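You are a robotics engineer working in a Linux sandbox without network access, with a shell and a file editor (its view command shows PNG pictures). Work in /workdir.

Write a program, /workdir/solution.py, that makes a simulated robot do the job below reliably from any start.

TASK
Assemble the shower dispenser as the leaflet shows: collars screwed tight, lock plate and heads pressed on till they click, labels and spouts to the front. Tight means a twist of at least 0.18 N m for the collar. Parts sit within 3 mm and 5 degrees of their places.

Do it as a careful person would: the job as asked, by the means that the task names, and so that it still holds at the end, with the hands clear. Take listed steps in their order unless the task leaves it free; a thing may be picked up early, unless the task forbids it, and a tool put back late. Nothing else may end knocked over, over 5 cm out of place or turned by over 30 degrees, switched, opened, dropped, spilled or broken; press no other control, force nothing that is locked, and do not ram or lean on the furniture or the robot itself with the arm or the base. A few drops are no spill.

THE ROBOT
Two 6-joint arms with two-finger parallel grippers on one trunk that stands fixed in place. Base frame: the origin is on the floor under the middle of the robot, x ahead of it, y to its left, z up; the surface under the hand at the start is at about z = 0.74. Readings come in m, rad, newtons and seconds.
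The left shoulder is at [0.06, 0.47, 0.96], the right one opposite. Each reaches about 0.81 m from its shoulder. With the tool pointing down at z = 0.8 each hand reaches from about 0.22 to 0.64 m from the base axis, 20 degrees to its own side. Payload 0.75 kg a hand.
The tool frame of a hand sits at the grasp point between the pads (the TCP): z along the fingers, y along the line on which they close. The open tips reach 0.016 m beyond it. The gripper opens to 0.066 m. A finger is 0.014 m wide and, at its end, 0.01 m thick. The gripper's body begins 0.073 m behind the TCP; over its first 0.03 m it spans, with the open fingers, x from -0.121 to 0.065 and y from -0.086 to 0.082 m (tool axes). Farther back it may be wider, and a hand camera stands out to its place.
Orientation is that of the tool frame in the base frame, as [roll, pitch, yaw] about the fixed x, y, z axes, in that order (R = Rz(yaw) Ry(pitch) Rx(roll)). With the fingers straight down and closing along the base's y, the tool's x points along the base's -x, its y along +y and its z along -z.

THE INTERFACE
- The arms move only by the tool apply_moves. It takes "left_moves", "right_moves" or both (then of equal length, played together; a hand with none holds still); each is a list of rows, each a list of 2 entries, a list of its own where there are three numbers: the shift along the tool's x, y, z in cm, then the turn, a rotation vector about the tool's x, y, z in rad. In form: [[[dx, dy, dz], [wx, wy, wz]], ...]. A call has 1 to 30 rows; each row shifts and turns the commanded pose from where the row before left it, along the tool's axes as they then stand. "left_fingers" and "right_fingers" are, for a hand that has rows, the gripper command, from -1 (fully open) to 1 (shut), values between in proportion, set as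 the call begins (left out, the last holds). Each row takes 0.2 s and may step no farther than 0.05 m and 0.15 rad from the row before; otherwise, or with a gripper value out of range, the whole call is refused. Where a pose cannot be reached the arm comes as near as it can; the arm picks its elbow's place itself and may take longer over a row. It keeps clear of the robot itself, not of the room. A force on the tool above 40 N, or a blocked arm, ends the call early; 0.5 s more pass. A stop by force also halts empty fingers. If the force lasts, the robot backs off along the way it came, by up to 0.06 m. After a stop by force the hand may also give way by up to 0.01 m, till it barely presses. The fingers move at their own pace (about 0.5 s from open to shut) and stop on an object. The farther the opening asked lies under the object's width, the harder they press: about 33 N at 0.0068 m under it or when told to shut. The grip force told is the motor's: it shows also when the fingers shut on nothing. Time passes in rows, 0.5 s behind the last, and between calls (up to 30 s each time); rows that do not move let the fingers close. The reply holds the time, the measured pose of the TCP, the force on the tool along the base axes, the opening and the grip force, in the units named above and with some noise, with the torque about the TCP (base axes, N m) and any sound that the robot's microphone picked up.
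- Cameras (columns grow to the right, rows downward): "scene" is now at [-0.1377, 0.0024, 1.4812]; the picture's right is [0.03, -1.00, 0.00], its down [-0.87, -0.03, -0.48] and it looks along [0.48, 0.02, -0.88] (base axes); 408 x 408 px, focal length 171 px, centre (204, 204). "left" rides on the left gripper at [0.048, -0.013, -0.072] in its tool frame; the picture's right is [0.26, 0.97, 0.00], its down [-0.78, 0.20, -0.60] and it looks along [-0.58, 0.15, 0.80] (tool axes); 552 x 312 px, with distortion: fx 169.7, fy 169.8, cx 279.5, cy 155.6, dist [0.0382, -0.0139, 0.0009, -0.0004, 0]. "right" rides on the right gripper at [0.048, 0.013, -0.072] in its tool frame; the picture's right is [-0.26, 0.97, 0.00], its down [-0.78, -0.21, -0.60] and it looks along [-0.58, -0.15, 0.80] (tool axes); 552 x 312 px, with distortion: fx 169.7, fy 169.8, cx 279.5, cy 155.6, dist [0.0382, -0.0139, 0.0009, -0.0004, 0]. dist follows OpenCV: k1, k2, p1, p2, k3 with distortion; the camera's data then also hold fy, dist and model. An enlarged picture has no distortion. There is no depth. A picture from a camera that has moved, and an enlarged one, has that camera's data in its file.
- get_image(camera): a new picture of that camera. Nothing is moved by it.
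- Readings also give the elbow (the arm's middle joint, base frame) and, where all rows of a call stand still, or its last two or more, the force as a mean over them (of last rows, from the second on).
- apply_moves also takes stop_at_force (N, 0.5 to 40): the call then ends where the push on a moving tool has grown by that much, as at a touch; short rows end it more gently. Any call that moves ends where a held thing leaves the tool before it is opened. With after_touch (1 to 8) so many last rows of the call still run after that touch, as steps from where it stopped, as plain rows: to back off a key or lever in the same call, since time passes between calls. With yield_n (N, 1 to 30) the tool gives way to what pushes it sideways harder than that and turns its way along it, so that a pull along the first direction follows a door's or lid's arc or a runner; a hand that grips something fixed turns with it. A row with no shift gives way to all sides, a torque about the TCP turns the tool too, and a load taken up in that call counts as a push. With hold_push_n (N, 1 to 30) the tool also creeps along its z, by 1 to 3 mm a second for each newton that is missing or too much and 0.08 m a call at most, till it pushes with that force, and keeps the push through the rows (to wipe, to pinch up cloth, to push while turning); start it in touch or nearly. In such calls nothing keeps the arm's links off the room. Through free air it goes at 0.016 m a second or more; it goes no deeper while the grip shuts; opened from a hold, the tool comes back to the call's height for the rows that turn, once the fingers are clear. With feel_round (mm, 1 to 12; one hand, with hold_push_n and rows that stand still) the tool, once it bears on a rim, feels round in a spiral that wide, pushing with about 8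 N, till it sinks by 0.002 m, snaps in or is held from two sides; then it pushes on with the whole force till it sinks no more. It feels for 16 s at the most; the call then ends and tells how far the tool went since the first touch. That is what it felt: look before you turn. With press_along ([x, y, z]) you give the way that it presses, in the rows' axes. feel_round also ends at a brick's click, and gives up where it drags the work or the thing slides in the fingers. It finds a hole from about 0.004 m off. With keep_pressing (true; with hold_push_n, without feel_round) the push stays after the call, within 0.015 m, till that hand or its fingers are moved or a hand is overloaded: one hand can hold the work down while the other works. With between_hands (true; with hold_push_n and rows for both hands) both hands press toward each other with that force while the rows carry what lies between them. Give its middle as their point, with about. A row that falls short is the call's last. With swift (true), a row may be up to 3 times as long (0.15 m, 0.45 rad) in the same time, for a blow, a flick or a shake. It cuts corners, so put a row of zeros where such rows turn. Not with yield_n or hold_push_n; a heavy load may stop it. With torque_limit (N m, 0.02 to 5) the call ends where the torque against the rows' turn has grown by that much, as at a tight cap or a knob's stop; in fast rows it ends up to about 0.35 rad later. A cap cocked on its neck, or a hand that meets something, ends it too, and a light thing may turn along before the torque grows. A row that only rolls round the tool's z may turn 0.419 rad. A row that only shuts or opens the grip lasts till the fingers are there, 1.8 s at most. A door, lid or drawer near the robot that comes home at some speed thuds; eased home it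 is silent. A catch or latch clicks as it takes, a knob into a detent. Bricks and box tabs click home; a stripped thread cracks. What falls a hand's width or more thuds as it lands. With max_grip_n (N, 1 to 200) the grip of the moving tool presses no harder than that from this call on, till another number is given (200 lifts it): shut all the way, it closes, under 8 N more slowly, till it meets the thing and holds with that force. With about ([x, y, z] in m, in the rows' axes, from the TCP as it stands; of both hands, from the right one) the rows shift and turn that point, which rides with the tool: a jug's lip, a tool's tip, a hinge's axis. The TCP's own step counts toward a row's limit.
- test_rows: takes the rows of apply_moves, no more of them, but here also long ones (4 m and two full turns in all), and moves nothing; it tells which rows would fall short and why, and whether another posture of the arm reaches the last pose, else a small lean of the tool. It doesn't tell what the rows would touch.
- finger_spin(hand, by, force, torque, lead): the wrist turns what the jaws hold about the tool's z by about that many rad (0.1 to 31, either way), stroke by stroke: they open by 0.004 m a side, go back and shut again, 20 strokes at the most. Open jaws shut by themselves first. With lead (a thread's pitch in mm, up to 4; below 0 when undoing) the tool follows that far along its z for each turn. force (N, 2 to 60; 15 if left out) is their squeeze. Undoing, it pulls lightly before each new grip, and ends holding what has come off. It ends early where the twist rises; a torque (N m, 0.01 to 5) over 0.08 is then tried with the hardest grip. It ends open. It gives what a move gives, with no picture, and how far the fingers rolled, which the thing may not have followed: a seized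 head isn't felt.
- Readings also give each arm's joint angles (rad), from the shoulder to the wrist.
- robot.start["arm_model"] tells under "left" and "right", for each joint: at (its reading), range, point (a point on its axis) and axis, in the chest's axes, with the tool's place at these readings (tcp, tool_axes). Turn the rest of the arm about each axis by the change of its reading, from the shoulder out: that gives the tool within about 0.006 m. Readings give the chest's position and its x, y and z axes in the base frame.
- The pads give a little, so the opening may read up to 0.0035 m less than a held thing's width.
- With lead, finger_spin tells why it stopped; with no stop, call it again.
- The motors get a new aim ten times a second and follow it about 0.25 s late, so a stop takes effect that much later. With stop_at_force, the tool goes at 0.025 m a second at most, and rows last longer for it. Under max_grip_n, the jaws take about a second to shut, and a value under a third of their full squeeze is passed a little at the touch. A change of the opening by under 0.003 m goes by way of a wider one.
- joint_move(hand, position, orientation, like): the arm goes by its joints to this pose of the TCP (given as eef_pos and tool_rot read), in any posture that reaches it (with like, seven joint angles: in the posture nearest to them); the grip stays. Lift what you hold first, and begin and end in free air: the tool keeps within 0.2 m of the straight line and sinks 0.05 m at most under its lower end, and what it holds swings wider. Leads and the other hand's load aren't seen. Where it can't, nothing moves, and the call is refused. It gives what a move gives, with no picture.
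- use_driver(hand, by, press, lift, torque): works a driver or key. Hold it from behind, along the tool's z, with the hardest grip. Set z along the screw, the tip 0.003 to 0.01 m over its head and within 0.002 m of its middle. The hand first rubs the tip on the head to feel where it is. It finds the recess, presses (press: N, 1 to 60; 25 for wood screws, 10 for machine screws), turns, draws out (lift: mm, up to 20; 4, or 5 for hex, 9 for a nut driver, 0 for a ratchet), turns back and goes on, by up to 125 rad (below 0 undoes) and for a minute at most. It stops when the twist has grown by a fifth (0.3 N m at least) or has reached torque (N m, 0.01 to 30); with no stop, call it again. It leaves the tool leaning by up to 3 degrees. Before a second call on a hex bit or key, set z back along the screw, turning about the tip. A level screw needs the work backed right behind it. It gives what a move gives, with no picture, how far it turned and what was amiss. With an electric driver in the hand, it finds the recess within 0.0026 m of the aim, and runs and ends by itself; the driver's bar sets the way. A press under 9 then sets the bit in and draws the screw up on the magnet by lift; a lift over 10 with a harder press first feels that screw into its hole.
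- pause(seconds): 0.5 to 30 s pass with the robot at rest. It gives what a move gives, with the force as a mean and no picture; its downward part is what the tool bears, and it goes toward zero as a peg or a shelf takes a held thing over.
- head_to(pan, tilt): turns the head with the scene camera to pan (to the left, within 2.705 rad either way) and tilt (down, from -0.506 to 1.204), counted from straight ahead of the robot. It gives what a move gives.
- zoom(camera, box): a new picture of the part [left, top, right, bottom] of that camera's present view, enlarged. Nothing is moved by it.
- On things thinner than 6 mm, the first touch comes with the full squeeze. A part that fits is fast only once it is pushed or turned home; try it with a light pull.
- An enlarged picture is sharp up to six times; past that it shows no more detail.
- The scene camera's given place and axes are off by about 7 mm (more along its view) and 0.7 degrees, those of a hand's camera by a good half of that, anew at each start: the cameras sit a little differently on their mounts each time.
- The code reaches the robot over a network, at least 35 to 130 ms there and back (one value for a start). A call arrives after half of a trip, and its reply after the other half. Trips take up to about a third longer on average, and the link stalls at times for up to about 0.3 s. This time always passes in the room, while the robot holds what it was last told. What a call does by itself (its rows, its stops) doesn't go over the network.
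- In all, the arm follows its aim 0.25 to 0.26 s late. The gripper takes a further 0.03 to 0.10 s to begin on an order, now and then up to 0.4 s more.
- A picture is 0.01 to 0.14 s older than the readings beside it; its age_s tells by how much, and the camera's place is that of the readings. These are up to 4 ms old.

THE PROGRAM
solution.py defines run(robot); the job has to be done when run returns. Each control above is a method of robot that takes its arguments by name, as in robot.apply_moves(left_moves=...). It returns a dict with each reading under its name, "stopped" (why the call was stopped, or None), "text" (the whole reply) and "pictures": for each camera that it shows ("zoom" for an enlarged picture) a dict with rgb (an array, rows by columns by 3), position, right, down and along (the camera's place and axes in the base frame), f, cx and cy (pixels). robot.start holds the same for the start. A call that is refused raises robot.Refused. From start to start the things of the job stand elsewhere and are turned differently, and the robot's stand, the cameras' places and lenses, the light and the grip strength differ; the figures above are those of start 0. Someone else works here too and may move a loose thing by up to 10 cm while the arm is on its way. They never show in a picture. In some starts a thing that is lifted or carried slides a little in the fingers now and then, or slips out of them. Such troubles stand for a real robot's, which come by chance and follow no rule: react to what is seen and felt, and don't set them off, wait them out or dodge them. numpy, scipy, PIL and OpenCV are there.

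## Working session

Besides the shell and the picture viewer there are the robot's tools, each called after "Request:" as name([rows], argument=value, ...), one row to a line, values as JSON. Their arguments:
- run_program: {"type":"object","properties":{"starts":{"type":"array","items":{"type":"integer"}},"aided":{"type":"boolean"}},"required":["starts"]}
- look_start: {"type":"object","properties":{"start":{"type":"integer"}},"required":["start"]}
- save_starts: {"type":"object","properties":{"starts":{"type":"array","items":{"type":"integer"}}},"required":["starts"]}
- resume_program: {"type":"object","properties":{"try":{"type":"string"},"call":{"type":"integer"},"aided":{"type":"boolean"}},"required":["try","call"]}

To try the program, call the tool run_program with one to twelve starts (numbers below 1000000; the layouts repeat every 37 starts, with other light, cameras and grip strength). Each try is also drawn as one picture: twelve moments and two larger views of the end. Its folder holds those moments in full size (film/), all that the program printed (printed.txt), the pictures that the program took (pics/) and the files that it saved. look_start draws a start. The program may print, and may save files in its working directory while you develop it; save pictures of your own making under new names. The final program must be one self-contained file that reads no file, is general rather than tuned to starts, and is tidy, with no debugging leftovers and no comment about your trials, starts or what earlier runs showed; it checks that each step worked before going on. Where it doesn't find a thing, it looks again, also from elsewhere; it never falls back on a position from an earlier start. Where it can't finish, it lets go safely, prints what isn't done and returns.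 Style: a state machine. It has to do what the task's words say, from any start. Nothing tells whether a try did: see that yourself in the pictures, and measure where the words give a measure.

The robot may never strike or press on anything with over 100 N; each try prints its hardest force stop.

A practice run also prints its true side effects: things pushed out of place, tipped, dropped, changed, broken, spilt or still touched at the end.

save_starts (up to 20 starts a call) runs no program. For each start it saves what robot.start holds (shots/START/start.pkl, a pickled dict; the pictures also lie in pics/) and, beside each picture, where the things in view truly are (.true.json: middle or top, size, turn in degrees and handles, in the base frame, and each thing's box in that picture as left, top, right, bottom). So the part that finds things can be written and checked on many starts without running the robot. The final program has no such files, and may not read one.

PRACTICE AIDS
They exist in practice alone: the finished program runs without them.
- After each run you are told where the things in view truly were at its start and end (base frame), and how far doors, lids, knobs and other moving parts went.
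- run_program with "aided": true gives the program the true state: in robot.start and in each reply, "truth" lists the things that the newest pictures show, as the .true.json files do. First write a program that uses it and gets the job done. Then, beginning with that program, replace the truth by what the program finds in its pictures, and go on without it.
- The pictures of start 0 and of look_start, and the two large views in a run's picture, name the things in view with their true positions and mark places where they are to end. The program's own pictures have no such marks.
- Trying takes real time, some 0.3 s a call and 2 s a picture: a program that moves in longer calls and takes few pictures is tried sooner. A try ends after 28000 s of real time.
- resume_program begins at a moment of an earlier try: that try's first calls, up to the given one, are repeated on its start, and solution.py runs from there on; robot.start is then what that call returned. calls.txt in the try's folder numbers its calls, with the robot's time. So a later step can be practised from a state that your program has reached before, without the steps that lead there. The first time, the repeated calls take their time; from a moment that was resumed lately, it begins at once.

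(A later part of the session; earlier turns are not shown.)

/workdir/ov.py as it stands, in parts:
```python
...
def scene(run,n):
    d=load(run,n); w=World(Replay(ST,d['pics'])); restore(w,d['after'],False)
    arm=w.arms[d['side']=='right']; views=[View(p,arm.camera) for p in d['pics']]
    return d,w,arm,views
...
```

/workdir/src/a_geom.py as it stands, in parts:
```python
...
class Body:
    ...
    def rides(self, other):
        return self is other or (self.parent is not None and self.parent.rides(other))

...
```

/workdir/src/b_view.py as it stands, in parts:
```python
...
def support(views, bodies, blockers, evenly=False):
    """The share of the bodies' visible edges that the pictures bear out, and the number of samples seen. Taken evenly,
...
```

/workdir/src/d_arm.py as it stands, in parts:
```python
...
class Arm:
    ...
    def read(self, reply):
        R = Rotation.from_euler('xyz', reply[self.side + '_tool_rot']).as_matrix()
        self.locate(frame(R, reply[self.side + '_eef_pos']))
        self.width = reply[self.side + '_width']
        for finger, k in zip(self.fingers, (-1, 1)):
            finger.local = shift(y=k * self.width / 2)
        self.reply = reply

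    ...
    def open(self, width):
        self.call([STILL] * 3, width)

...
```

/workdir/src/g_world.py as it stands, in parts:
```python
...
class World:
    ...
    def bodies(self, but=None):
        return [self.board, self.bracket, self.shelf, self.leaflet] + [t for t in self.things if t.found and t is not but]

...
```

```bash
cd /workdir && cat src/j_job.py; cat dbg.py exp.py mk.sh ed.py f.sh
```

```text
# ---------------------------------------------------------------- the state machine

PATIENCE = 450
HEAD_POSES = ((0, 0.9), (0.1, 1.05), (-0.1, 0.75))
PATCHES = np.array(list(product((-70, 90, 250), (-300, -100, 100, 300), (60,)))) * MM


class Job:
    """Each state is a method that does one step, checks it, and gives the next state."""

    def __init__(self, robot):
        self.robot, self.world = robot, World(robot)
        self.troubles = Trouble, ValueError, robot.Refused
        self.move = self.thing = self.seat = self.arm = None
        self.head_turns = self.searches = self.swivels = 0
        self.ready = self.surveyed = self.reviewed = False
        self.unsearched = []

    def run(self):
        """Each step uses up some of the patience, and one that fails ten times as much."""
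        state, patience = self.prepare, PATIENCE
        while state:
            try:
                state, patience = state(), patience - 1
            except self.troubles as trouble:
                print('Trouble: %s.' % trouble)
                state, patience = self.recover, patience - 10
            if state and patience < 0:
                state = self.give_up

    def prepare(self):
        """Takes the hands out of the scene camera's way, and finds the board."""
        for arm in self.world.arms:
            if not arm.parked:
                arm.follow(np.linspace(arm.q, arm.parking, 12)[1:])
        pan, tilt = HEAD_POSES[self.head_turns % len(HEAD_POSES)]
        self.head_turns += 1
        self.robot.head_to(pan=pan, tilt=tilt)
        self.ready = self.world.find_board()
        if not self.ready:
            raise Trouble('the board is not to be seen')
        self.world.find_leaflet()
        return self.survey

    def survey(self):
        park(self.world, self.world.arms)
        self.ready = self.surveyed = self.world.survey()
        if not self.ready:
            raise Trouble('the board has moved')
        return self.choose

    def choose(self):
        """Picks what to do next within the leaflet's first step that is not yet done."""
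        world = self.world
        if self.move and self.move.thing.held:
            return self.carry
        self.move = None
        step = next((step for step in world.steps if not all(seat.done for seat in step)), None)
        if step is None:
            return self.finish if self.reviewed else self.review
        for self.seat in step:
            if self.seat.part and not self.seat.done:
                return self.fasten
        parts = [thing for thing in world.things if not thing.seat and any(seat.takes(thing) for seat in step)]
        for self.thing in parts:
            if not self.thing.found:
                return self.search if self.surveyed else self.survey
            if self.thing.credit < FAIR or world.seat_under(self.thing):
                return self.inspect
        known = [thing for thing in parts if thing.labelled() or len(thing.eyes) > 3]
        self.thing = min(parts, key=lambda thing: len(thing.eyes))
        if known:
            self.move = best_move(world, known, step)
        return self.take if self.move else self.inspect

    def search(self):
        """Looks for a missing part through a hand's camera, patch by patch outward from where it was last."""
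        world, thing = self.world, self.thing
        if not self.unsearched:
            self.searches += 1
            if self.searches > 4:
                return self.give_up
            self.unsearched = sorted(PATCHES, key=lambda patch: -length(patch - thing.centre))
        middle = self.unsearched.pop()
        points = middle + CORNERS * vec(80, 100, 60) * MM
        arm, pose = viewpoint(world, points, shun=thing.eyes)
        if arm:
            bring(world, arm, pose)
            world.find(thing, world.look(arm, points=points * (1, 1, 0.3)), middle * (1, 1, 0), 0.17)
            thing.found, thing.sure = thing.credit > FAIR, False
            thing.eyes.append(arm.camera.pose[:3, 3])
        if thing.found:
            self.unsearched, thing.eyes = [], []
            return self.inspect
        if self.unsearched:
            return self.search
        park(world, world.arms)
        return self.prepare

    def inspect(self):
        """Takes a close look at a part, from a new side; at a bottle, from one where its label may be."""
        world, thing = self.world, self.thing
        if len(thing.eyes) > 7:
            return self.give_up
        sides = [] if thing.labelled() else [(thing.pose @ spin(Z, k * np.pi / 2))[:3, :3] @ -X for k in np.flatnonzero(thing.faces >= 0)]
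        arm, pose = viewpoint(world, carry(thing.pose, thing.kind.core), sides, shun=thing.eyes)
        thing.eyes.append(thing.centre if arm is None else (pose @ arm.camera.local)[:3, 3])
        if arm is None:
            thing.found = self.surveyed = False
            return self.choose
        bring(world, arm, pose)
        self.arm = arm
        return self.check

    def check(self):
        """Looks at a part from where the hand is, and counts it as in a seat if it is."""
        world, thing = self.world, self.thing
        if not examine(world, self.arm, thing):
            self.surveyed = False
        seat = thing.found and thing.labelled() and world.seat_under(thing)
        if seat:
            seat.fill(thing)
            if not seat.rest:
                seat.confirm()
        elif self.move and isinstance(self.move.seat, Seat):
            raise Trouble('the %s has not stayed in its place' % thing.name)
        return self.choose

    def take(self):
        self.arm, self.thing, self.surveyed = self.move.arm, self.move.thing, False
        if not grasp(self.world, self.move):
            return self.choose
        pick_up(self.world, self.move)
        self.thing.eyes = []
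        return self.carry

    def carry(self):
        """Brings the held part over its seat, or over a free spot where that has failed again and again."""
        move = self.move
        if move.failures > 1:
            move.seat, move.turn = spot_for(self.world, move), np.eye(4)
        deliver(self.world, move)
        return self.put_in if isinstance(move.seat, Seat) else self.set_down

    def put_in(self):
        move, clicks = self.move, self.arm.clicks
        insert(self.world, move)
        if move.thing.kind is HEAD and (self.arm.clicks > clicks or self.arm.press(MOST_FORCE)):
            move.thing.fast = True
        let_go(self.world, move)
        if not move.thing.fast:
            return self.check
        examine(self.world, self.arm, move.thing)
        return self.choose

    def set_down(self):
        sink(self.move)
        let_go(self.world, self.move)
        return self.check

    def fasten(self):
        """Screws a collar tight, or presses the plate or a head home."""
        world, seat, thing = self.world, self.seat, self.seat.part
        if not thing.fast and thing.kind is COLLAR:
            tighten(world, seat, self.arm)
        elif not thing.fast:
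            press_home(world, seat)
        if not thing.fast:
            if not seat.holds(thing) or thing.credit < 0.3:
                seat.empty()
            raise Trouble('the %s is not fast' % seat.name)
        if thing.kind is HEAD and abs(seat.yaw()) > 3.5 * DEG and self.swivels < 4:
            return self.straighten
        seat.confirm()
        return self.choose

    def straighten(self):
        self.swivels += 1
        swivel(self.world, self.seat)
        return self.fasten

    def review(self):
        """Looks at each head once more, as the work on its neighbours may have turned it or knocked it off."""
        world, seats = self.world, self.world.steps[-1]
        arm, pose = viewpoint(world, np.vstack([carry(seat.pose, HEAD.core) for seat in seats]))
        if arm:
            bring(world, arm, pose)
            for seat in seats:
                seat.done, seat.part.doubt = False, spread(0.7, 0.7, 0.7, 1, 1, 4)
                if not examine(world, arm, seat.part):
                    seat.empty()
        self.reviewed = True
        return self.choose

    def recover(self):
        if self.move:
            self.move.blame()
        for arm in self.world.arms:
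            withdraw(self.world, arm)
        return self.survey if self.ready else self.prepare

    def finish(self):
        park(self.world, self.world.arms)
        print('The dispenser is assembled.')

    def give_up(self):
        """Sets down what is held, takes the hands away and tells what is left to do."""
        world, move = self.world, self.move
        try:
            for arm in world.arms:
                withdraw(world, arm)
            if move and move.thing.held:
                move.seat, move.turn = spot_for(world, move), np.eye(4)
                bring(world, move.arm, move.placing(25 * MM))
                sink(move)
                let_go(world, move)
            park(world, world.arms)
        except self.troubles as trouble:
            print('Trouble: %s.' % trouble)
        print('Not done: %s.' % ', '.join(seat.name for seat in world.seats if not seat.done))


def run(robot):
    Job(robot).run()
# ================================================================ DEV HARNESS
import pickle, time, os, traceback
np.set_printoptions(precision=1, suppress=True, linewidth=200)
U = np.repeat([1e3, 1 / DEG], 3)
class Dbg: last = None; n = 0; calls = 0; truth = {}; B = None; f = None; looks = []; t = 0; cpu = time.process_time(); PICS = True
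def log(*a):
    if Dbg.f is None: Dbg.f = open('log.txt', 'w')
    print('[%d %.0fs]' % (Dbg.calls, Dbg.t), *a, file=Dbg.f, flush=True)
def draw(view, bodies, blockers=None, scale=2, gamma=0.7, apart=3, im=None, color=(255, 0, 0)):
    if im is None: im = cv2.resize((255 * (view.rgb / 255.) ** gamma).astype(np.uint8), None, fx=scale, fy=scale, interpolation=cv2.INTER_CUBIC)
    if not bodies: return im
    t = Trace(view, bodies, bodies if blockers is None else blockers, apart)
    if t.count:
        t.project()
        for u, v in (t.uv + 0.5) * scale - 0.5: cv2.circle(im, (int(round(u * 16)), int(round(v * 16))), 12, color, -1, cv2.LINE_AA, 4)
    return im
NAME = {'green': 'shampoo bottle', 'blue': 'conditioner bottle', 'orange': 'body wash bottle'}
TRUE = {'pump': 'pump', 'collar': 'collar', 'head': 'pump head', 'plate': 'lock plate'}
def versus(th):
    if Dbg.B is None: return ''
    c = [t for t in Dbg.truth if t['name'] == (NAME[th.colour] if th.kind is BOTTLE else TRUE[th.kind.name])]
    if not c: return ''
    tr = min(c, key=lambda t: length(th.centre + Dbg.B - t['centre']))
    return 'TRUE c%s yaw %s tilt %s err %s' % ((tr['centre'] - Dbg.B) * 1e3, wrap(tr['yaw'] + 90, 360), tr['tilt'], (th.centre + Dbg.B - tr['centre']) * 1e3)
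def show(th): return '%s cr %.2f c%s yaw %.1f lean %.1f %s' % (th.name, th.credit, th.centre * 1e3, heading(th.pose) / DEG, lean(th.pose) / DEG, versus(th))
class Spy:
    def __init__(self, robot):
        self.robot, self.start, self.Refused = robot, robot.start, robot.Refused; self.note(robot.start)
    def note(self, r):
        Dbg.t = r.get('time', Dbg.t)
        if r.get('truth'):
            Dbg.truth = r['truth']
            for t in r['truth']:
                if t['name'] == 'dispenser bracket':
                    B = vec(*t['centre'][:2], .75)
                    if Dbg.B is None: Dbg.B = B
                    elif Dbg.last != (t['centre'], t['yaw']): log('BRACKET', (B - Dbg.B) * 1e3, t['yaw'] + 90)
                    Dbg.last = t['centre'], t['yaw']
    def __getattr__(self, name):
        def call(**k):
            r = getattr(self.robot, name)(**k); Dbg.calls += 1; self.note(r)
            if name not in ('get_image', 'zoom'):
                h = k.get('hand') or ('left' if 'left_moves' in k else 'right')
                extra = [l for l in r['text'].split('\n') if not l.startswith(('left_', 'right_', 'time', 'chest', 'head pan', 'Done', 'truth', 'left joints', 'right joints'))]
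                log('   ', name, h[0], len(k.get(h + '_moves', ())), {a: b for a, b in k.items() if 'moves' not in a and a != 'hand'} or '', 'F', np.array(r[h + '_ft_force']), 'M %.2f' % -(Rotation.from_euler('xyz', r[h + '_tool_rot']).as_matrix()[:, 2] @ r[h + '_moment']), 'w %.1f g %.0f' % (r[h + '_width'] * 1e3, r[h + '_grip_force']), r['stopped'] or '', ' | '.join(extra)[:600])
            return r
        return call
def frames(w): return [w.arms[0].tool, w.arms[1].tool, w.bracket] + w.things
def seats(w): return w.seats
def snapshot(w): return dict(things=[(t.name, t.found, t.sure, None if t.seat is None else seats(w).index(t.seat), t.local.copy(), None if t.parent is None else frames(w).index(t.parent), t.credit, t.doubt, t.faces.copy()) for t in w.things], done=[s.done for s in seats(w)], shelf=w.shelf.local, bracket=(w.bracket.local, w.bracket.doubt), leaflet=w.leaflet.local, scene=w.scene_camera.local, mats=dict(w.mats),
    arms=[dict(q=a.q, told=a.told, mount=a.mount, cam=a.camera.local, width=a.width, tool=a.tool.local, drift=dict(a.drift.__dict__), slack=a.aim - a.q, calibrated=a.calibrated) for a in w.arms])
def restore(w, s, live=True):
    for t, (_, t.found, t.sure, seat, t.local, p, t.credit, t.doubt, t.faces) in zip(w.things, s['things']):
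        t.parent = None if p is None else frames(w)[p]
        if 'done' in s and seat is not None: t.seat = seats(w)[seat]; t.seat.part = t; t.seat.done = s['done'][seat]
    w.shelf.local, w.leaflet.local, w.scene_camera.local, w.mats = s['shelf'], s['leaflet'], s['scene'], s['mats']
    if 'bracket' in s: w.bracket.local, w.bracket.doubt = s['bracket']
    for a, d in zip(w.arms, s['arms']):
        a.mount, a.camera.local, a.calibrated = d['mount'], d['cam'], d['calibrated']; a.drift.__dict__.update(d['drift'])
        a.locate(a.told if live else d['told']); a.aim = a.q + d['slack']
        if not live:
            a.width = d['width']; a.tool.local = d['tool']
            for f, k in zip(a.fingers, (-1, 1)): f.local = shift(y=k * a.width / 2)
_view = View.__init__
def view_init(self, picture, camera): _view(self, picture, camera); self.picture = picture
View.__init__ = view_init
_look = World.look
def look(self, arm, focus=(), points=None, **k):
    before = snapshot(self); guess = arm.pose(); taken = []; failed = True
    _pic = self.picture
    def picture(*a, **k): taken.append(_pic(*a, **k)); return taken[-1]
    self.picture = picture
    try:
        views = _look(self, arm, focus, points, **k); failed = False
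        return views
    finally:
        del self.picture
        Dbg.n += 1; bl = self.bodies() + arm.fingers
        log('LOOK', Dbg.n, arm.side, 'FAILED' if failed else '', 'tool', arm.pose()[:3, 3] * 1e3, 'moved', offset(guess, arm.pose()) * U, 'board %.2f %d' % support(taken[:1], [self.board, self.bracket], bl), 'br', (offset(np.eye(4), self.bracket.local) * U)[[0, 1, 5]])
        for t in focus: log('      ', show(t), 'inhand %s' % (np.r_[t.local[:3, 3] * 1e3, t.local[:3, 2] / DEG],) if t.held else '')
        pickle.dump(dict(before=before, after=snapshot(self), side=arm.side, focus=[self.things.index(t) for t in focus], points=points, pics=[v.picture for v in taken], truth=Dbg.truth, B=Dbg.B, call=Dbg.calls, k=k), open('L%03d.pkl' % Dbg.n, 'wb'))
World.look = look
_relocate = relocate
def relocate(mover, *a):
    p = mover.local; r = _relocate(mover, *a)
    if r: log('  RELOCATED', getattr(mover, 'name', 'bracket'), offset(p, mover.local) * U)
    return r
_survey = World.survey
def survey(self, *a, **k):
    r = _survey(self, *a, **k); log('SURVEY')
    for t in self.things:
        if not t.seat and (not t.sure or t.kind is BOTTLE): log('      ', t.found, t.sure, show(t), t.faces if t.kind is BOTTLE else '')
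    return r
World.survey = survey
_settle = Arm.settle
def settle(self, goal, point=(0, 0, 0), *a, **k):
    m0 = np.r_[self.miss(goal, point)] * U; r = _settle(self, goal, point, *a, **k); log('  settle', r, m0, '->', np.r_[self.miss(goal, point)] * U); return r
Arm.settle = settle
_glide = Arm.glide
def glide(self, goal, *a, **k):
    m0 = np.r_[self.miss(goal)] * U; r = _glide(self, goal, *a, **k); log('  glide', r, m0, '->', np.r_[self.miss(goal)] * U); return r
Arm.glide = glide
_travel = travel
def travel(world, arm, q, *a, **k):
    _travel(world, arm, q, *a, **k); log('  arrived', arm.side, offset(arm.pose(), arm.pose(q)) * U)
def checkpoint(w, name, **more): pickle.dump(dict(snapshot(w), B=Dbg.B, **more), open('C%03d_%s.pkl' % (Dbg.calls, name), 'wb')); log('CHECKPOINT', name)
def showmove(m):
    T = m.taking(); P = m.seat.pose @ m.turn @ m.grasp
    log('MOVE cost %.2f' % m.cost, m.arm.side, m.thing.name, getattr(m.seat, 'name', 'STAGE'), 'from', T[:3, 3] * 1e3, 'z', T[:3, 2], 'x', T[:3, 0], 'to', P[:3, 3] * 1e3, 'z', P[:3, 2], 'x', P[:3, 0], 'w', m.width * 1e3)
def resume(robot, run, name):
    import glob
    f = sorted(glob.glob('/workdir/runs/%s*/C*%s.pkl' % (run, name)))[-1]; s = pickle.load(open(f, 'rb')); Dbg.calls = int(os.path.basename(f)[1:4]); Dbg.B = s.get('B', Dbg.B)
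    if 'arm_model' not in robot.start or 'left' not in robot.start.get('pictures', {}):
        st = pickle.load(open('/workdir/shots/0/start.pkl', 'rb')); robot.start = dict(st, **{k: v for k, v in robot.start.items() if k != 'pictures'})
    w = World(robot); restore(w, s); return w, s
def _state(name):
    f = getattr(Job, name)
    def g(self):
        if name != 'choose': log('STATE', name, self.thing.name if self.thing and name not in ('take', 'fasten') else '')
        if name == 'take': showmove(self.move)
        try: return f(self)
        except Exception as e:
            log('TROUBLE', repr(e), '' if isinstance(e, Trouble) else traceback.format_exc()); raise
        finally:
            if name in ('check', 'fasten'):
                for s in self.world.seats:
                    if s.part is (self.thing if name == 'check' else self.seat.part) and s.part: log('MISFIT', s.name, s.done, np.array(s.misfit(s.part)) * [1e3, 1e3, 57.3])
    setattr(Job, name, g)
for _n in 'prepare survey choose search inspect check take carry put_in set_down fasten straighten review recover finish give_up'.split(): _state(_n)
_press = Arm.press
def press(self, *a, **k):
    _follow = self.follow; rec = [(self.q, self.aim, self.reply[self.side + '_ft_force'], self.reply[self.side + '_moment'])]; p0 = self.pose()
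    def follow(*a, **k):
        r = _follow(*a, **k); rec.append((self.q, self.aim, self.reply[self.side + '_ft_force'], self.reply[self.side + '_moment']))
        log('  press', offset(p0, self.pose()) * U, 'F', np.array(rec[-1][2]), 'clicks', self.clicks); return r
    self.follow = follow
    try: return _press(self, *a, **k)
    finally: del self.follow; pickle.dump(rec, open('P%04d.pkl' % Dbg.calls, 'wb'))
Arm.press = press
def dev_run(robot, edit=None, limit=8):
    global PATIENCE
    PATIENCE = 110 + 14 * limit; t0 = time.time()
    try:
        job = Job(Spy(robot))
        if edit: edit(job)
        job.run()
    except Exception:
        log(traceback.format_exc()); print(traceback.format_exc()[-700:])
    log('END real %.0f cpu %.0f' % (time.time() - t0, time.process_time() - Dbg.cpu))
def run(robot):
    global best_move
    _best = best_move
    def best_move(world, things, seats):
        return min(filter(None, [_best(world, [t], seats) for t in things]), key=lambda m: m.cost, default=None)
    def edit(job):
        w = job.world
        far = [t for t in robot.start['truth'] if 'bracket' in t['name']][0]['centre'][0] > 0.43
        k = 2 if far else 1
        w.steps = [[step[min(k, len(step) - 1)]] for step in w.steps]; w.seats = sum(w.steps, [])
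        def views(seat, tag, azs):
            for az in azs:
                e = 20 * DEG; sides = [vec(np.cos(az * DEG) * np.cos(e), np.sin(az * DEG) * np.cos(e), np.sin(e))]
                arm, pose = viewpoint(w, carry(seat.pose, HEAD.core), sides, 8 * DEG)
                if arm is None: continue
                bring(w, arm, pose, OPEN); keep = seat.part.local
                log('GAUGE', tag, az); w.look(arm, [seat.part]); seat.part.local = keep
        def twist(seat, rx, ry, tag):
            head = seat.part; head.local = seat.middle() @ spin(Z, -seat.yaw()); head.doubt = spread(.3, .3, .3, .1, .1, .3); seat.done = True
            move = Options(w, head).direct(seat); showmove(move); log('TWIST', tag, rx, ry)
            assert grasp(w, move)
            arm, axis = move.arm, frame(p=head.pose[:3, 3] + 8 * MM * Z)
            if rx or ry:
                goal = axis @ frame(turn(vec(rx, ry, 0) * DEG)) @ inv(axis) @ arm.pose()
                arm.glide(goal, touch=True); arm.call([STILL] * 2)
            w.look(arm, [head]); log('HELD')
            back_off(w, move); w.look(arm, [head]); log('RELEASED')
        def review():
            seat = w.steps[-1][0]
            views(seat, 'a', (130, 230))
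            twist(seat, 0, -7, 'b'); views(seat, 'b', (50, 130, 230))
            twist(seat, 0, 7, 'c')
            twist(seat, 7, 0, 'd'); views(seat, 'd', (130, 230, 180))
            twist(seat, 0, 0, 'e')
            twist(seat, 0, 7, 'f'); views(seat, 'f', (130, 230))
            seat.part.fast = False; press_home(w, seat); log('PRESSED')
            return job.finish
        job.review = review
    dev_run(robot, edit, 5)
#!/bin/bash
# mk.sh exp.py -> solution.py with the dev harness
cd /workdir; (for f in src/[a-y]_*.py; do cat $f; echo; echo; done; cat dbg.py; [ -n "$1" ] && cat $1) > solution.py; python -c "import ast;ast.parse(open('solution.py').read())"
def sub(f,*pairs):
    f=f if '/' in f or f.endswith('.py') else __import__('glob').glob('/workdir/src/%s_*.py'%f)[0]
    s=open(f).read()
    for a,b in pairs:
        assert s.count(a)==1,(f,a,s.count(a)); s=s.replace(a,b)
    open(f,'w').write(s)
def between(f,a,b,new):
    f=f if '/' in f or f.endswith('.py') else __import__('glob').glob('/workdir/src/%s_*.py'%f)[0]
    s=open(f).read(); assert s.count(a)==1,(a,s.count(a)); i=s.index(a); j=s.index(b,i) if b else len(s)
    open(f,'w').write(s[:i]+new+s[j:])
#!/bin/bash
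# f.sh run_start from to [width]: plain log lines
awk -v a=$2 -v b=$3 '{ if (match($0,/^\[[0-9]+/)) n=substr($0,2,RLENGTH-1)+0; if (n>=a && n<=b) print }' /workdir/runs/$1/log.txt | sed 's/  */ /g; s/\[ /[/g; s/apply_moves //; s/ [0-9]*s\]/]/; s/{.[a-z]*_fingers.: [-0-9.]*} //; s/; the commanded pose.*//' | cut -c1-${4:-200}
```

```bash
cd /workdir && cat t19.py ov.py crop.py; ls runs | tail -8; grep -n "STATE\|TROUBLE\|MOVE\|FAILED" runs/030_start14/log.txt | cut -c1-220 | tail -50
```

```text
# replay looks with the current code
exec(open('ov.py').read().split("if __name__")[0])
def relook(run,n,ex=False):
    d=load(run,n); w=World(Replay(ST,d['pics'])); restore(w,d['before'],False); arm=w.arms[d['side']=='right']; arm.read_camera=lambda told:None
    for s in w.seats:
        if s.part and s.done: s.part.fast=True
    focus=[w.things[i] for i in d['focus']]; g=arm.pose(); t0=time.time(); msg='ok'
    try:
        if ex: msg=examine(w,arm,focus[0])
        else: w.look(arm,focus,d['points'])
    except Trouble as e: msg=e
    print(run,n,msg,'moved',offset(g,arm.pose())*U,'%.2f'%support([View(d['pics'][0],arm.camera)],[w.board,w.bracket],w.bodies()+arm.fingers)[0],[('%.2f'%t.credit,)+against(t,d['truth'],d['B'])[:4] for t in focus],'%.1fs'%(time.time()-t0))
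    return w,arm,d
if __name__=='__main__':
    for a in sys.argv[2:]:
        run,n=a.split(':'); relook(run,int(n),sys.argv[1]=='x')
# ov.py run:n:pic ... -> overlays with current models (refit)
exec(open('dev.py').read())
import re
src=open('dbg.py').read()
exec(src[src.index('def frames'):src.index('_view = View')])
ST=pickle.load(open('shots/1/start.pkl','rb'))
def scene(run,n):
    d=load(run,n); w=World(Replay(ST,d['pics'])); restore(w,d['after'],False)
    arm=w.arms[d['side']=='right']; views=[View(p,arm.camera) for p in d['pics']]
    return d,w,arm,views
if __name__=='__main__':
    ims=[]
    for a in sys.argv[1:]:
        run,n,k=a.split(':'); d,w,arm,views=scene(run,int(n)); v=views[int(k)]
        bl=[b for b in w.bodies()+arm.fingers if b is not w.leaflet]
        ims+= [draw(v,[],scale=1.7),draw(v,bl,bl,scale=1.7,apart=5)]
    grid(ims,2)
# crop.py run:n:pic:thing ... -> crops round a thing, plain and overlaid
exec(open('ov.py').read().split("if __name__")[0])
def crop(v,t,bl,size=420,r=.036):
    c=v.project(t.centre); px=r*v.f[0]/length(v.camera.pose[:3,3]-t.centre); s=size/(2*px)
    M=np.array([[s,0,size/2-s*c[0]],[0,s,size/2-s*c[1]]])
    im=cv2.warpAffine((255*(v.rgb/255.)**.55).astype(np.uint8),M,(size,size),flags=cv2.INTER_CUBIC); im2=im.copy()
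    tr=Trace(v,[t],bl,max(1,int(6/s)))
    if tr.count:
        tr.project()
        for u,w_ in tr.uv@M[:,:2].T+M[:,2]: cv2.circle(im2,(int(u*16),int(w_*16)),14,(255,0,0),-1,cv2.LINE_AA,4)
    return [im,im2]
if __name__=='__main__':
    ims=[]
    for a in sys.argv[1:]:
        run,n,k,i=a.split(':'); d,w,arm,views=scene(run,int(n))
        ims+=crop(views[int(k)],w.things[int(i)],w.bodies()+arm.fingers)
    grid(ims,4)
029_start1
029_start14
029_start4
029_start5
030_start1
030_start14
030_start4
030_start5
252:[162 191s] MOVE cost 1.68 right collar collar on the orange bottle from [  -6.6 -314.    18.6] z [ 0.2 -0.2 -1. ] x [-0.7  0.7 -0.3] to [ -1.5 -66.4 122.1] z [ 0.3  0.2 -0.9] x [-0.8 -0.5 -0.3] w 32.0
283:[185 224s] STATE carry collar
300:[195 235s] STATE put_in collar
313:[202 241s] STATE check collar
317:[204 241s] STATE fasten 
428:[294 374s] STATE take 
429:[294 374s] MOVE cost 6.38 left plate lock plate from [164.    7.2  23.6] z [ 0.1 -0.6 -0.8] x [ 0.1  0.8 -0.6] to [ -1.   37.  110.8] z [ 0.1 -0.6 -0.8] x [ 0.1  0.8 -0.6] w 46.0
453:[310 392s] STATE carry plate
483:[334 410s] STATE put_in plate
492:[340 414s] LOOK 45 left FAILED tool [ -2.5  37.5 113.7] moved [-0.2  0.2 -0.2  0.1 -0.   0.1] board 0.64 169 br [-0.9  0.  -0.2]
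494:[340 414s] TROUBLE Trouble('the left camera does not show the board and the bracket where they were') 
495:[340 414s] STATE recover plate
498:[341 416s] STATE survey plate
508:[351 424s] STATE carry plate
538:[375 448s] STATE put_in plate
551:[383 452s] LOOK 49 left FAILED tool [ -2.7  38.  115.2] moved [-0.1  0.4  0.1  0.1  0.  -0. ] board 0.65 178 br [-0.7  0.4  0.1]
553:[383 452s] TROUBLE Trouble('the left camera does not show the board and the bracket where they were') 
554:[383 452s] STATE recover plate
557:[384 455s] STATE survey plate
567:[394 462s] STATE carry plate
568:[394 462s] TROUBLE Trouble('no spot to set the plate down') 
569:[394 462s] STATE recover plate
572:[395 467s] STATE survey plate
580:[403 468s] STATE carry plate
581:[403 468s] TROUBLE Trouble('no spot to set the plate down') 
582:[403 468s] STATE recover plate
585:[404 472s] STATE survey plate
593:[412 474s] STATE carry plate
594:[412 474s] TROUBLE Trouble('no spot to set the plate down') 
595:[412 474s] STATE recover plate
598:[413 477s] STATE survey plate
606:[421 478s] STATE carry plate
607:[421 478s] TROUBLE Trouble('no spot to set the plate down') 
608:[421 478s] STATE recover plate
611:[422 483s] STATE survey plate
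619:[430 484s] STATE carry plate
620:[430 484s] TROUBLE Trouble('no spot to set the plate down') 
621:[430 484s] STATE recover plate
624:[431 488s] STATE survey plate
632:[439 490s] STATE carry plate
633:[439 490s] TROUBLE Trouble('no spot to set the plate down') 
634:[439 490s] STATE recover plate
637:[440 494s] STATE survey plate
645:[448 496s] STATE carry plate
646:[448 496s] TROUBLE Trouble('no spot to set the plate down') 
647:[448 496s] STATE recover plate
650:[449 500s] STATE survey plate
658:[457 502s] STATE carry plate
659:[457 502s] TROUBLE Trouble('no spot to set the plate down') 
660:[457 502s] STATE give_up plate
```

```bash
cd /workdir && cat > t24.py <<'E'
exec(open('t19.py').read().split("if __name__")[0].replace("split(\"","split(\"") if False else open('t19.py').read().rsplit("if __name__",1)[0])
for a in sys.argv[1:]:
    run,n=a.split(':')
    d,w,arm,views=scene(run,int(n)); bl=w.bodies()+arm.fingers
    print(a,'board',support(views[:1],[w.board],bl),'bracket',support(views[:1],[b for b in bl if b.rides(w.bracket)],bl),[ (getattr(b,'name','br'),np.round(support(views[:1],[b],bl),2)) for b in bl if b.rides(w.bracket)])
E
python t24.py 030_start14:43 030_start14:44 030_start14:45 030_start14:49; python ov.py 030_start14:45:0 030_start14:45:1
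```

```text
030_start14:43 board (np.float64(0.5723251648961213), 154) bracket (np.float64(0.18412393324424933), 30) [('br', array([0., 0.])), ('orange bottle', array([0., 0.])), ('pump', array([ 0.18, 30.  ])), ('collar', array([0., 0.]))]
030_start14:44 board (np.float64(0.6785157535937818), 151) bracket (np.float64(0.2526379268694291), 26) [('br', array([0., 0.])), ('orange bottle', array([0., 0.])), ('pump', array([ 0.25, 26.  ])), ('collar', array([0., 0.]))]
030_start14:45 board (np.float64(0.6367879905652258), 169) bracket (np.float64(0.39616767539132336), 73) [('br', array([0., 0.])), ('orange bottle', array([0.26, 2.  ])), ('pump', array([ 0.33, 34.  ])), ('collar', array([ 0.38, 37.  ]))]
030_start14:49 board (np.float64(0.6462128566413717), 178) bracket (np.float64(0.3662972583915599), 73) [('br', array([0., 0.])), ('orange bottle', array([0., 0.])), ('pump', array([ 0.33, 34.  ])), ('collar', array([ 0.35, 39.  ]))]
```

View /workdir/v/a.png

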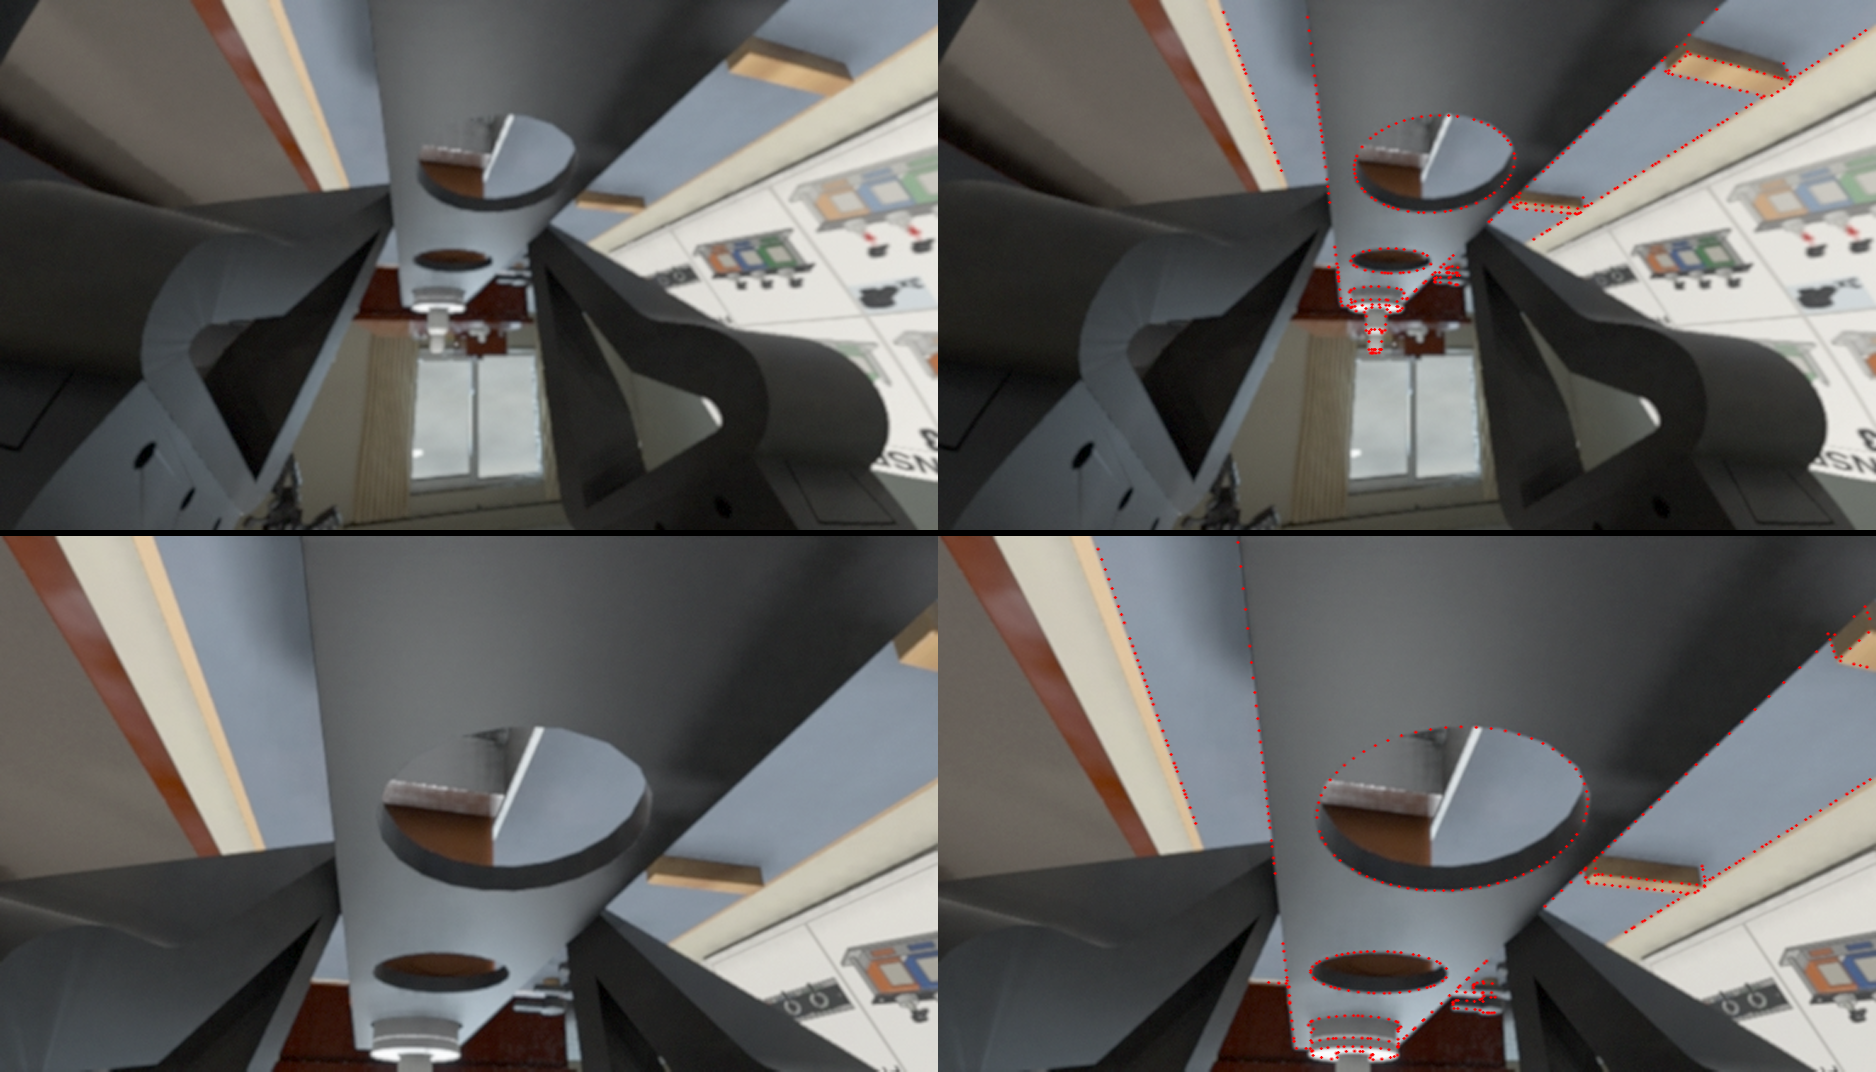

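```bash
cd /workdir && for s in 1 4 5; do tail -32 runs/030_start$s/log.txt | grep -v "apply_moves" | sed 's/  */ /g; s/\[ /[/g' | cut -c1-190 | tail -22; echo; done; tail -qn1 runs/028_start*/log.txt
```

```text
[457 578s] settle True [0.9 0.4 2.5 0.3 -0.2 -1.7] -> [-0.8 -0.5 -0.4 -0. -0.1 -0.1]
[458 580s] glide True [-0.8 -0.5 -42.4 -0. -0.1 -0.1] -> [-0.1 1.2 -0.8 -0.1 0.1 0.1]
[460 580s] LOOK 77 right tool [1.9 -2.8 181.1] moved [0.1 -0.3 -0.2 0.1 -0. -0. ] board 0.76 404 br [0.4 -0.8 0.1]
[460 580s] head cr 0.62 c[-12.2 -0.9 146.5] yaw -2.4 lean 0.4 TRUE c[-12. 0. 148.] yaw -2.0 tilt 7 err [-0.2 -0.9 -1.5] 
[460 580s] settle True [-0.2 1.3 -0.5 -0.2 0.1 -0.5] -> [-0.2 1.3 -0.5 -0.2 0.1 -0.5]
[461 582s] glide True [-0.2 1.3 -9.5 -0.2 0.1 -0.5] -> [0. 0.6 -1. 0.3 0.1 0.1]
[462 583s] press [-0.5 1.2 -1.6 0.2 0. 0.1] F [4.5 5.5 14.4] clicks 2
[463 584s] press [-1.1 0.2 -1.8 -0.2 0.2 0.1] F [0.1 1.8 13.3] clicks 2
[464 585s] press [-1.1 -0. -1.9 -0.3 0.3 -0.1] F [-4. -4. 14.9] clicks 2
[465 586s] press [-0.9 0.6 -2.3 -0.1 0.1 -0. ] F [5.7 8.2 25.3] clicks 2
[466 587s] press [-1.1 0.4 -2.3 -0.1 0.3 -0. ] F [2.3 3.6 26.1] clicks 2
[467 588s] press [-1.5 0.1 -2.3 -0.3 0.3 -0. ] F [3.1 7. 31.3] clicks 2
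[469 591s] glide True [0. 0. 45. 0. 0. 0.] -> [0.5 0.5 2.8 0.3 -0.2 -0. ]
[471 591s] LOOK 78 right tool [0.1 -2.9 213.3] moved [0.3 -0.3 -0.2 0.1 -0.1 -0. ] board 0.75 393 br [0.4 -0.9 0.1]
[471 591s] head cr 0.75 c[-13.3 -0.6 145.3] yaw -1.7 lean 0.7 TRUE c[-13. 0. 146.] yaw -2.0 tilt 0 err [-0.3 -0.6 -0.7] 
[471 591s] PRESSED
[471 591s] STATE finish head
[474 599s] arrived right [-0.9 0.5 1.7 -0.5 0.3 -0.2]
[474 599s] END real 857 cpu 96

[540 695s] head cr 0.73 c[-12.1 -0. 146. ] yaw -1.4 lean 2.2 TRUE c[-13. -1. 148.] yaw -1.0 tilt 6 err [0.9 1. -2. ] 
[542 698s] settle True [-1.9 1.5 -1.1 0.3 0. -0.3] -> [-0.9 -0.2 0.5 -0.1 0.3 -0.1]
[543 699s] glide True [-0.8 -0.2 -8.5 -0.1 0.3 -0.1] -> [1. -0.1 -2.2 0.2 -0.1 0.3]
[544 700s] press [-1. 0.8 -2. 0.2 0.1 0. ] F [3.7 -5. 10.1] clicks 1
[545 701s] press [-1.3 0.9 -2.2 0.3 0.2 0. ] F [3.2 -4. 11.2] clicks 1
[546 702s] press [-1.5 1.3 -2.3 0.3 0.4 -0. ] F [0.7 -0.8 16.6] clicks 1
[547 703s] press [-1.4 1.3 -2.5 0.3 0.4 -0. ] F [0.9 -0.6 20. ] clicks 1
[548 704s] press [-1.3 1.3 -2.5 0.3 0.3 0. ] F [-0.5 0.6 23.7] clicks 1
[549 705s] press [-1.4 1. -2.6 0.3 0.3 0. ] F [-1.9 4.4 28.1] clicks 1
[550 706s] press [-1.2 0.8 -2.7 0.3 0.3 -0. ] F [-2.7 3.7 31.9] clicks 1
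[552 708s] glide True [0. 0. 45. 0. 0. 0.] -> [1.3 -1.6 1.2 -0.2 -0.1 -0.1]
[554 708s] LOOK 86 left tool [-1.2 1.2 214.8] moved [0.4 -0.7 0.5 0. -0. -0. ] board 0.80 372 br [0.2 -0.9 -0.1]
[554 708s] head cr 0.64 c[-12. 0.5 143.6] yaw -0.7 lean 2.2 TRUE c[-13. 0. 146.] yaw -1.0 tilt 0 err [1. 0.5 -2.4] 
[554 708s] PRESSED
[554 708s] STATE finish head
[557 716s] arrived left [0.6 -2.5 0.4 0.2 0.3 0.4]
[557 716s] END real 1045 cpu 101

[545 659s] glide True [0.4 0.5 -41.2 0.2 0.1 -0.3] -> [-0.6 0.1 -1. 0.1 0.1 0.1]
[547 659s] LOOK 83 left tool [1.5 -1. 181.1] moved [0.1 -0.9 -0. 0.1 0. 0. ] board 0.82 211 br [0.4 -0.3 -0.1]
[547 659s] head cr 0.76 c[-13.8 0. 146.4] yaw -0.2 lean 2.1 TRUE c[-13. 0. 148.] yaw 0.0 tilt 7 err [-0.8 0. -1.6] 
[547 659s] settle True [-1.1 0.7 -0.9 0. 0.1 -0.5] -> [-1.1 0.7 -0.9 0. 0.1 -0.5]
[548 661s] glide True [-1.1 0.7 -9.9 0. 0.1 -0.5] -> [-0.2 0.2 -1.3 -0.1 -0.1 0.1]
[549 662s] press [-0.4 -0.1 -0.9 -0. -0. 0. ] F [-2. 3.4 10.3] clicks 1
[550 663s] press [-0.4 0.5 -1.4 0.2 0.2 0.1] F [3.7 -5.9 16. ] clicks 1
[551 664s] press [-0.2 0.2 -1.5 0.3 0.3 0.1] F [-7.6 10.2 16.3] clicks 1
[552 665s] press [-0. 0.1 -1.7 0.3 0.4 -0.1] F [-5.1 6.5 21.4] clicks 1
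[553 666s] press [-0. 0.2 -1.8 0.3 0.4 -0. ] F [-7.8 10.6 23.7] clicks 1
[554 667s] press [-0. 0.2 -1.8 0.3 0.4 0.1] F [-9.3 13. 26.9] clicks 1
[555 668s] press [0.1 0.1 -1.9 0.3 0.4 0.1] F [-5.1 6.6 32.3] clicks 1
[557 671s] glide True [0. 0. 45. 0. 0. 0.] -> [-0.2 0.3 1.5 0. 0. 0.2]
[559 671s] LOOK 84 left tool [0.3 -0.8 215.5] moved [0.2 -0.2 -0. -0.1 -0. -0.1] board 0.76 206 br [0.4 -0.2 -0.1]
[559 671s] head cr 0.85 c[-14.1 0. 145.5] yaw 0.0 lean 1.5 TRUE c[-14. -1. 146.] yaw 1.0 tilt 1 err [-0.1 1. -0.5] 
[559 671s] PRESSED
[559 671s] STATE finish head
[562 679s] arrived left [1. 1.2 -0.3 0.4 0.8 0.1]
[562 679s] END real 968 cpu 94

[966 1258s] END real 2397 cpu 239
[456 443s] END real 920 cpu 131
[1156 1606s] END real 2950 cpu 376
[1004 1322s] END real 2597 cpu 253
```

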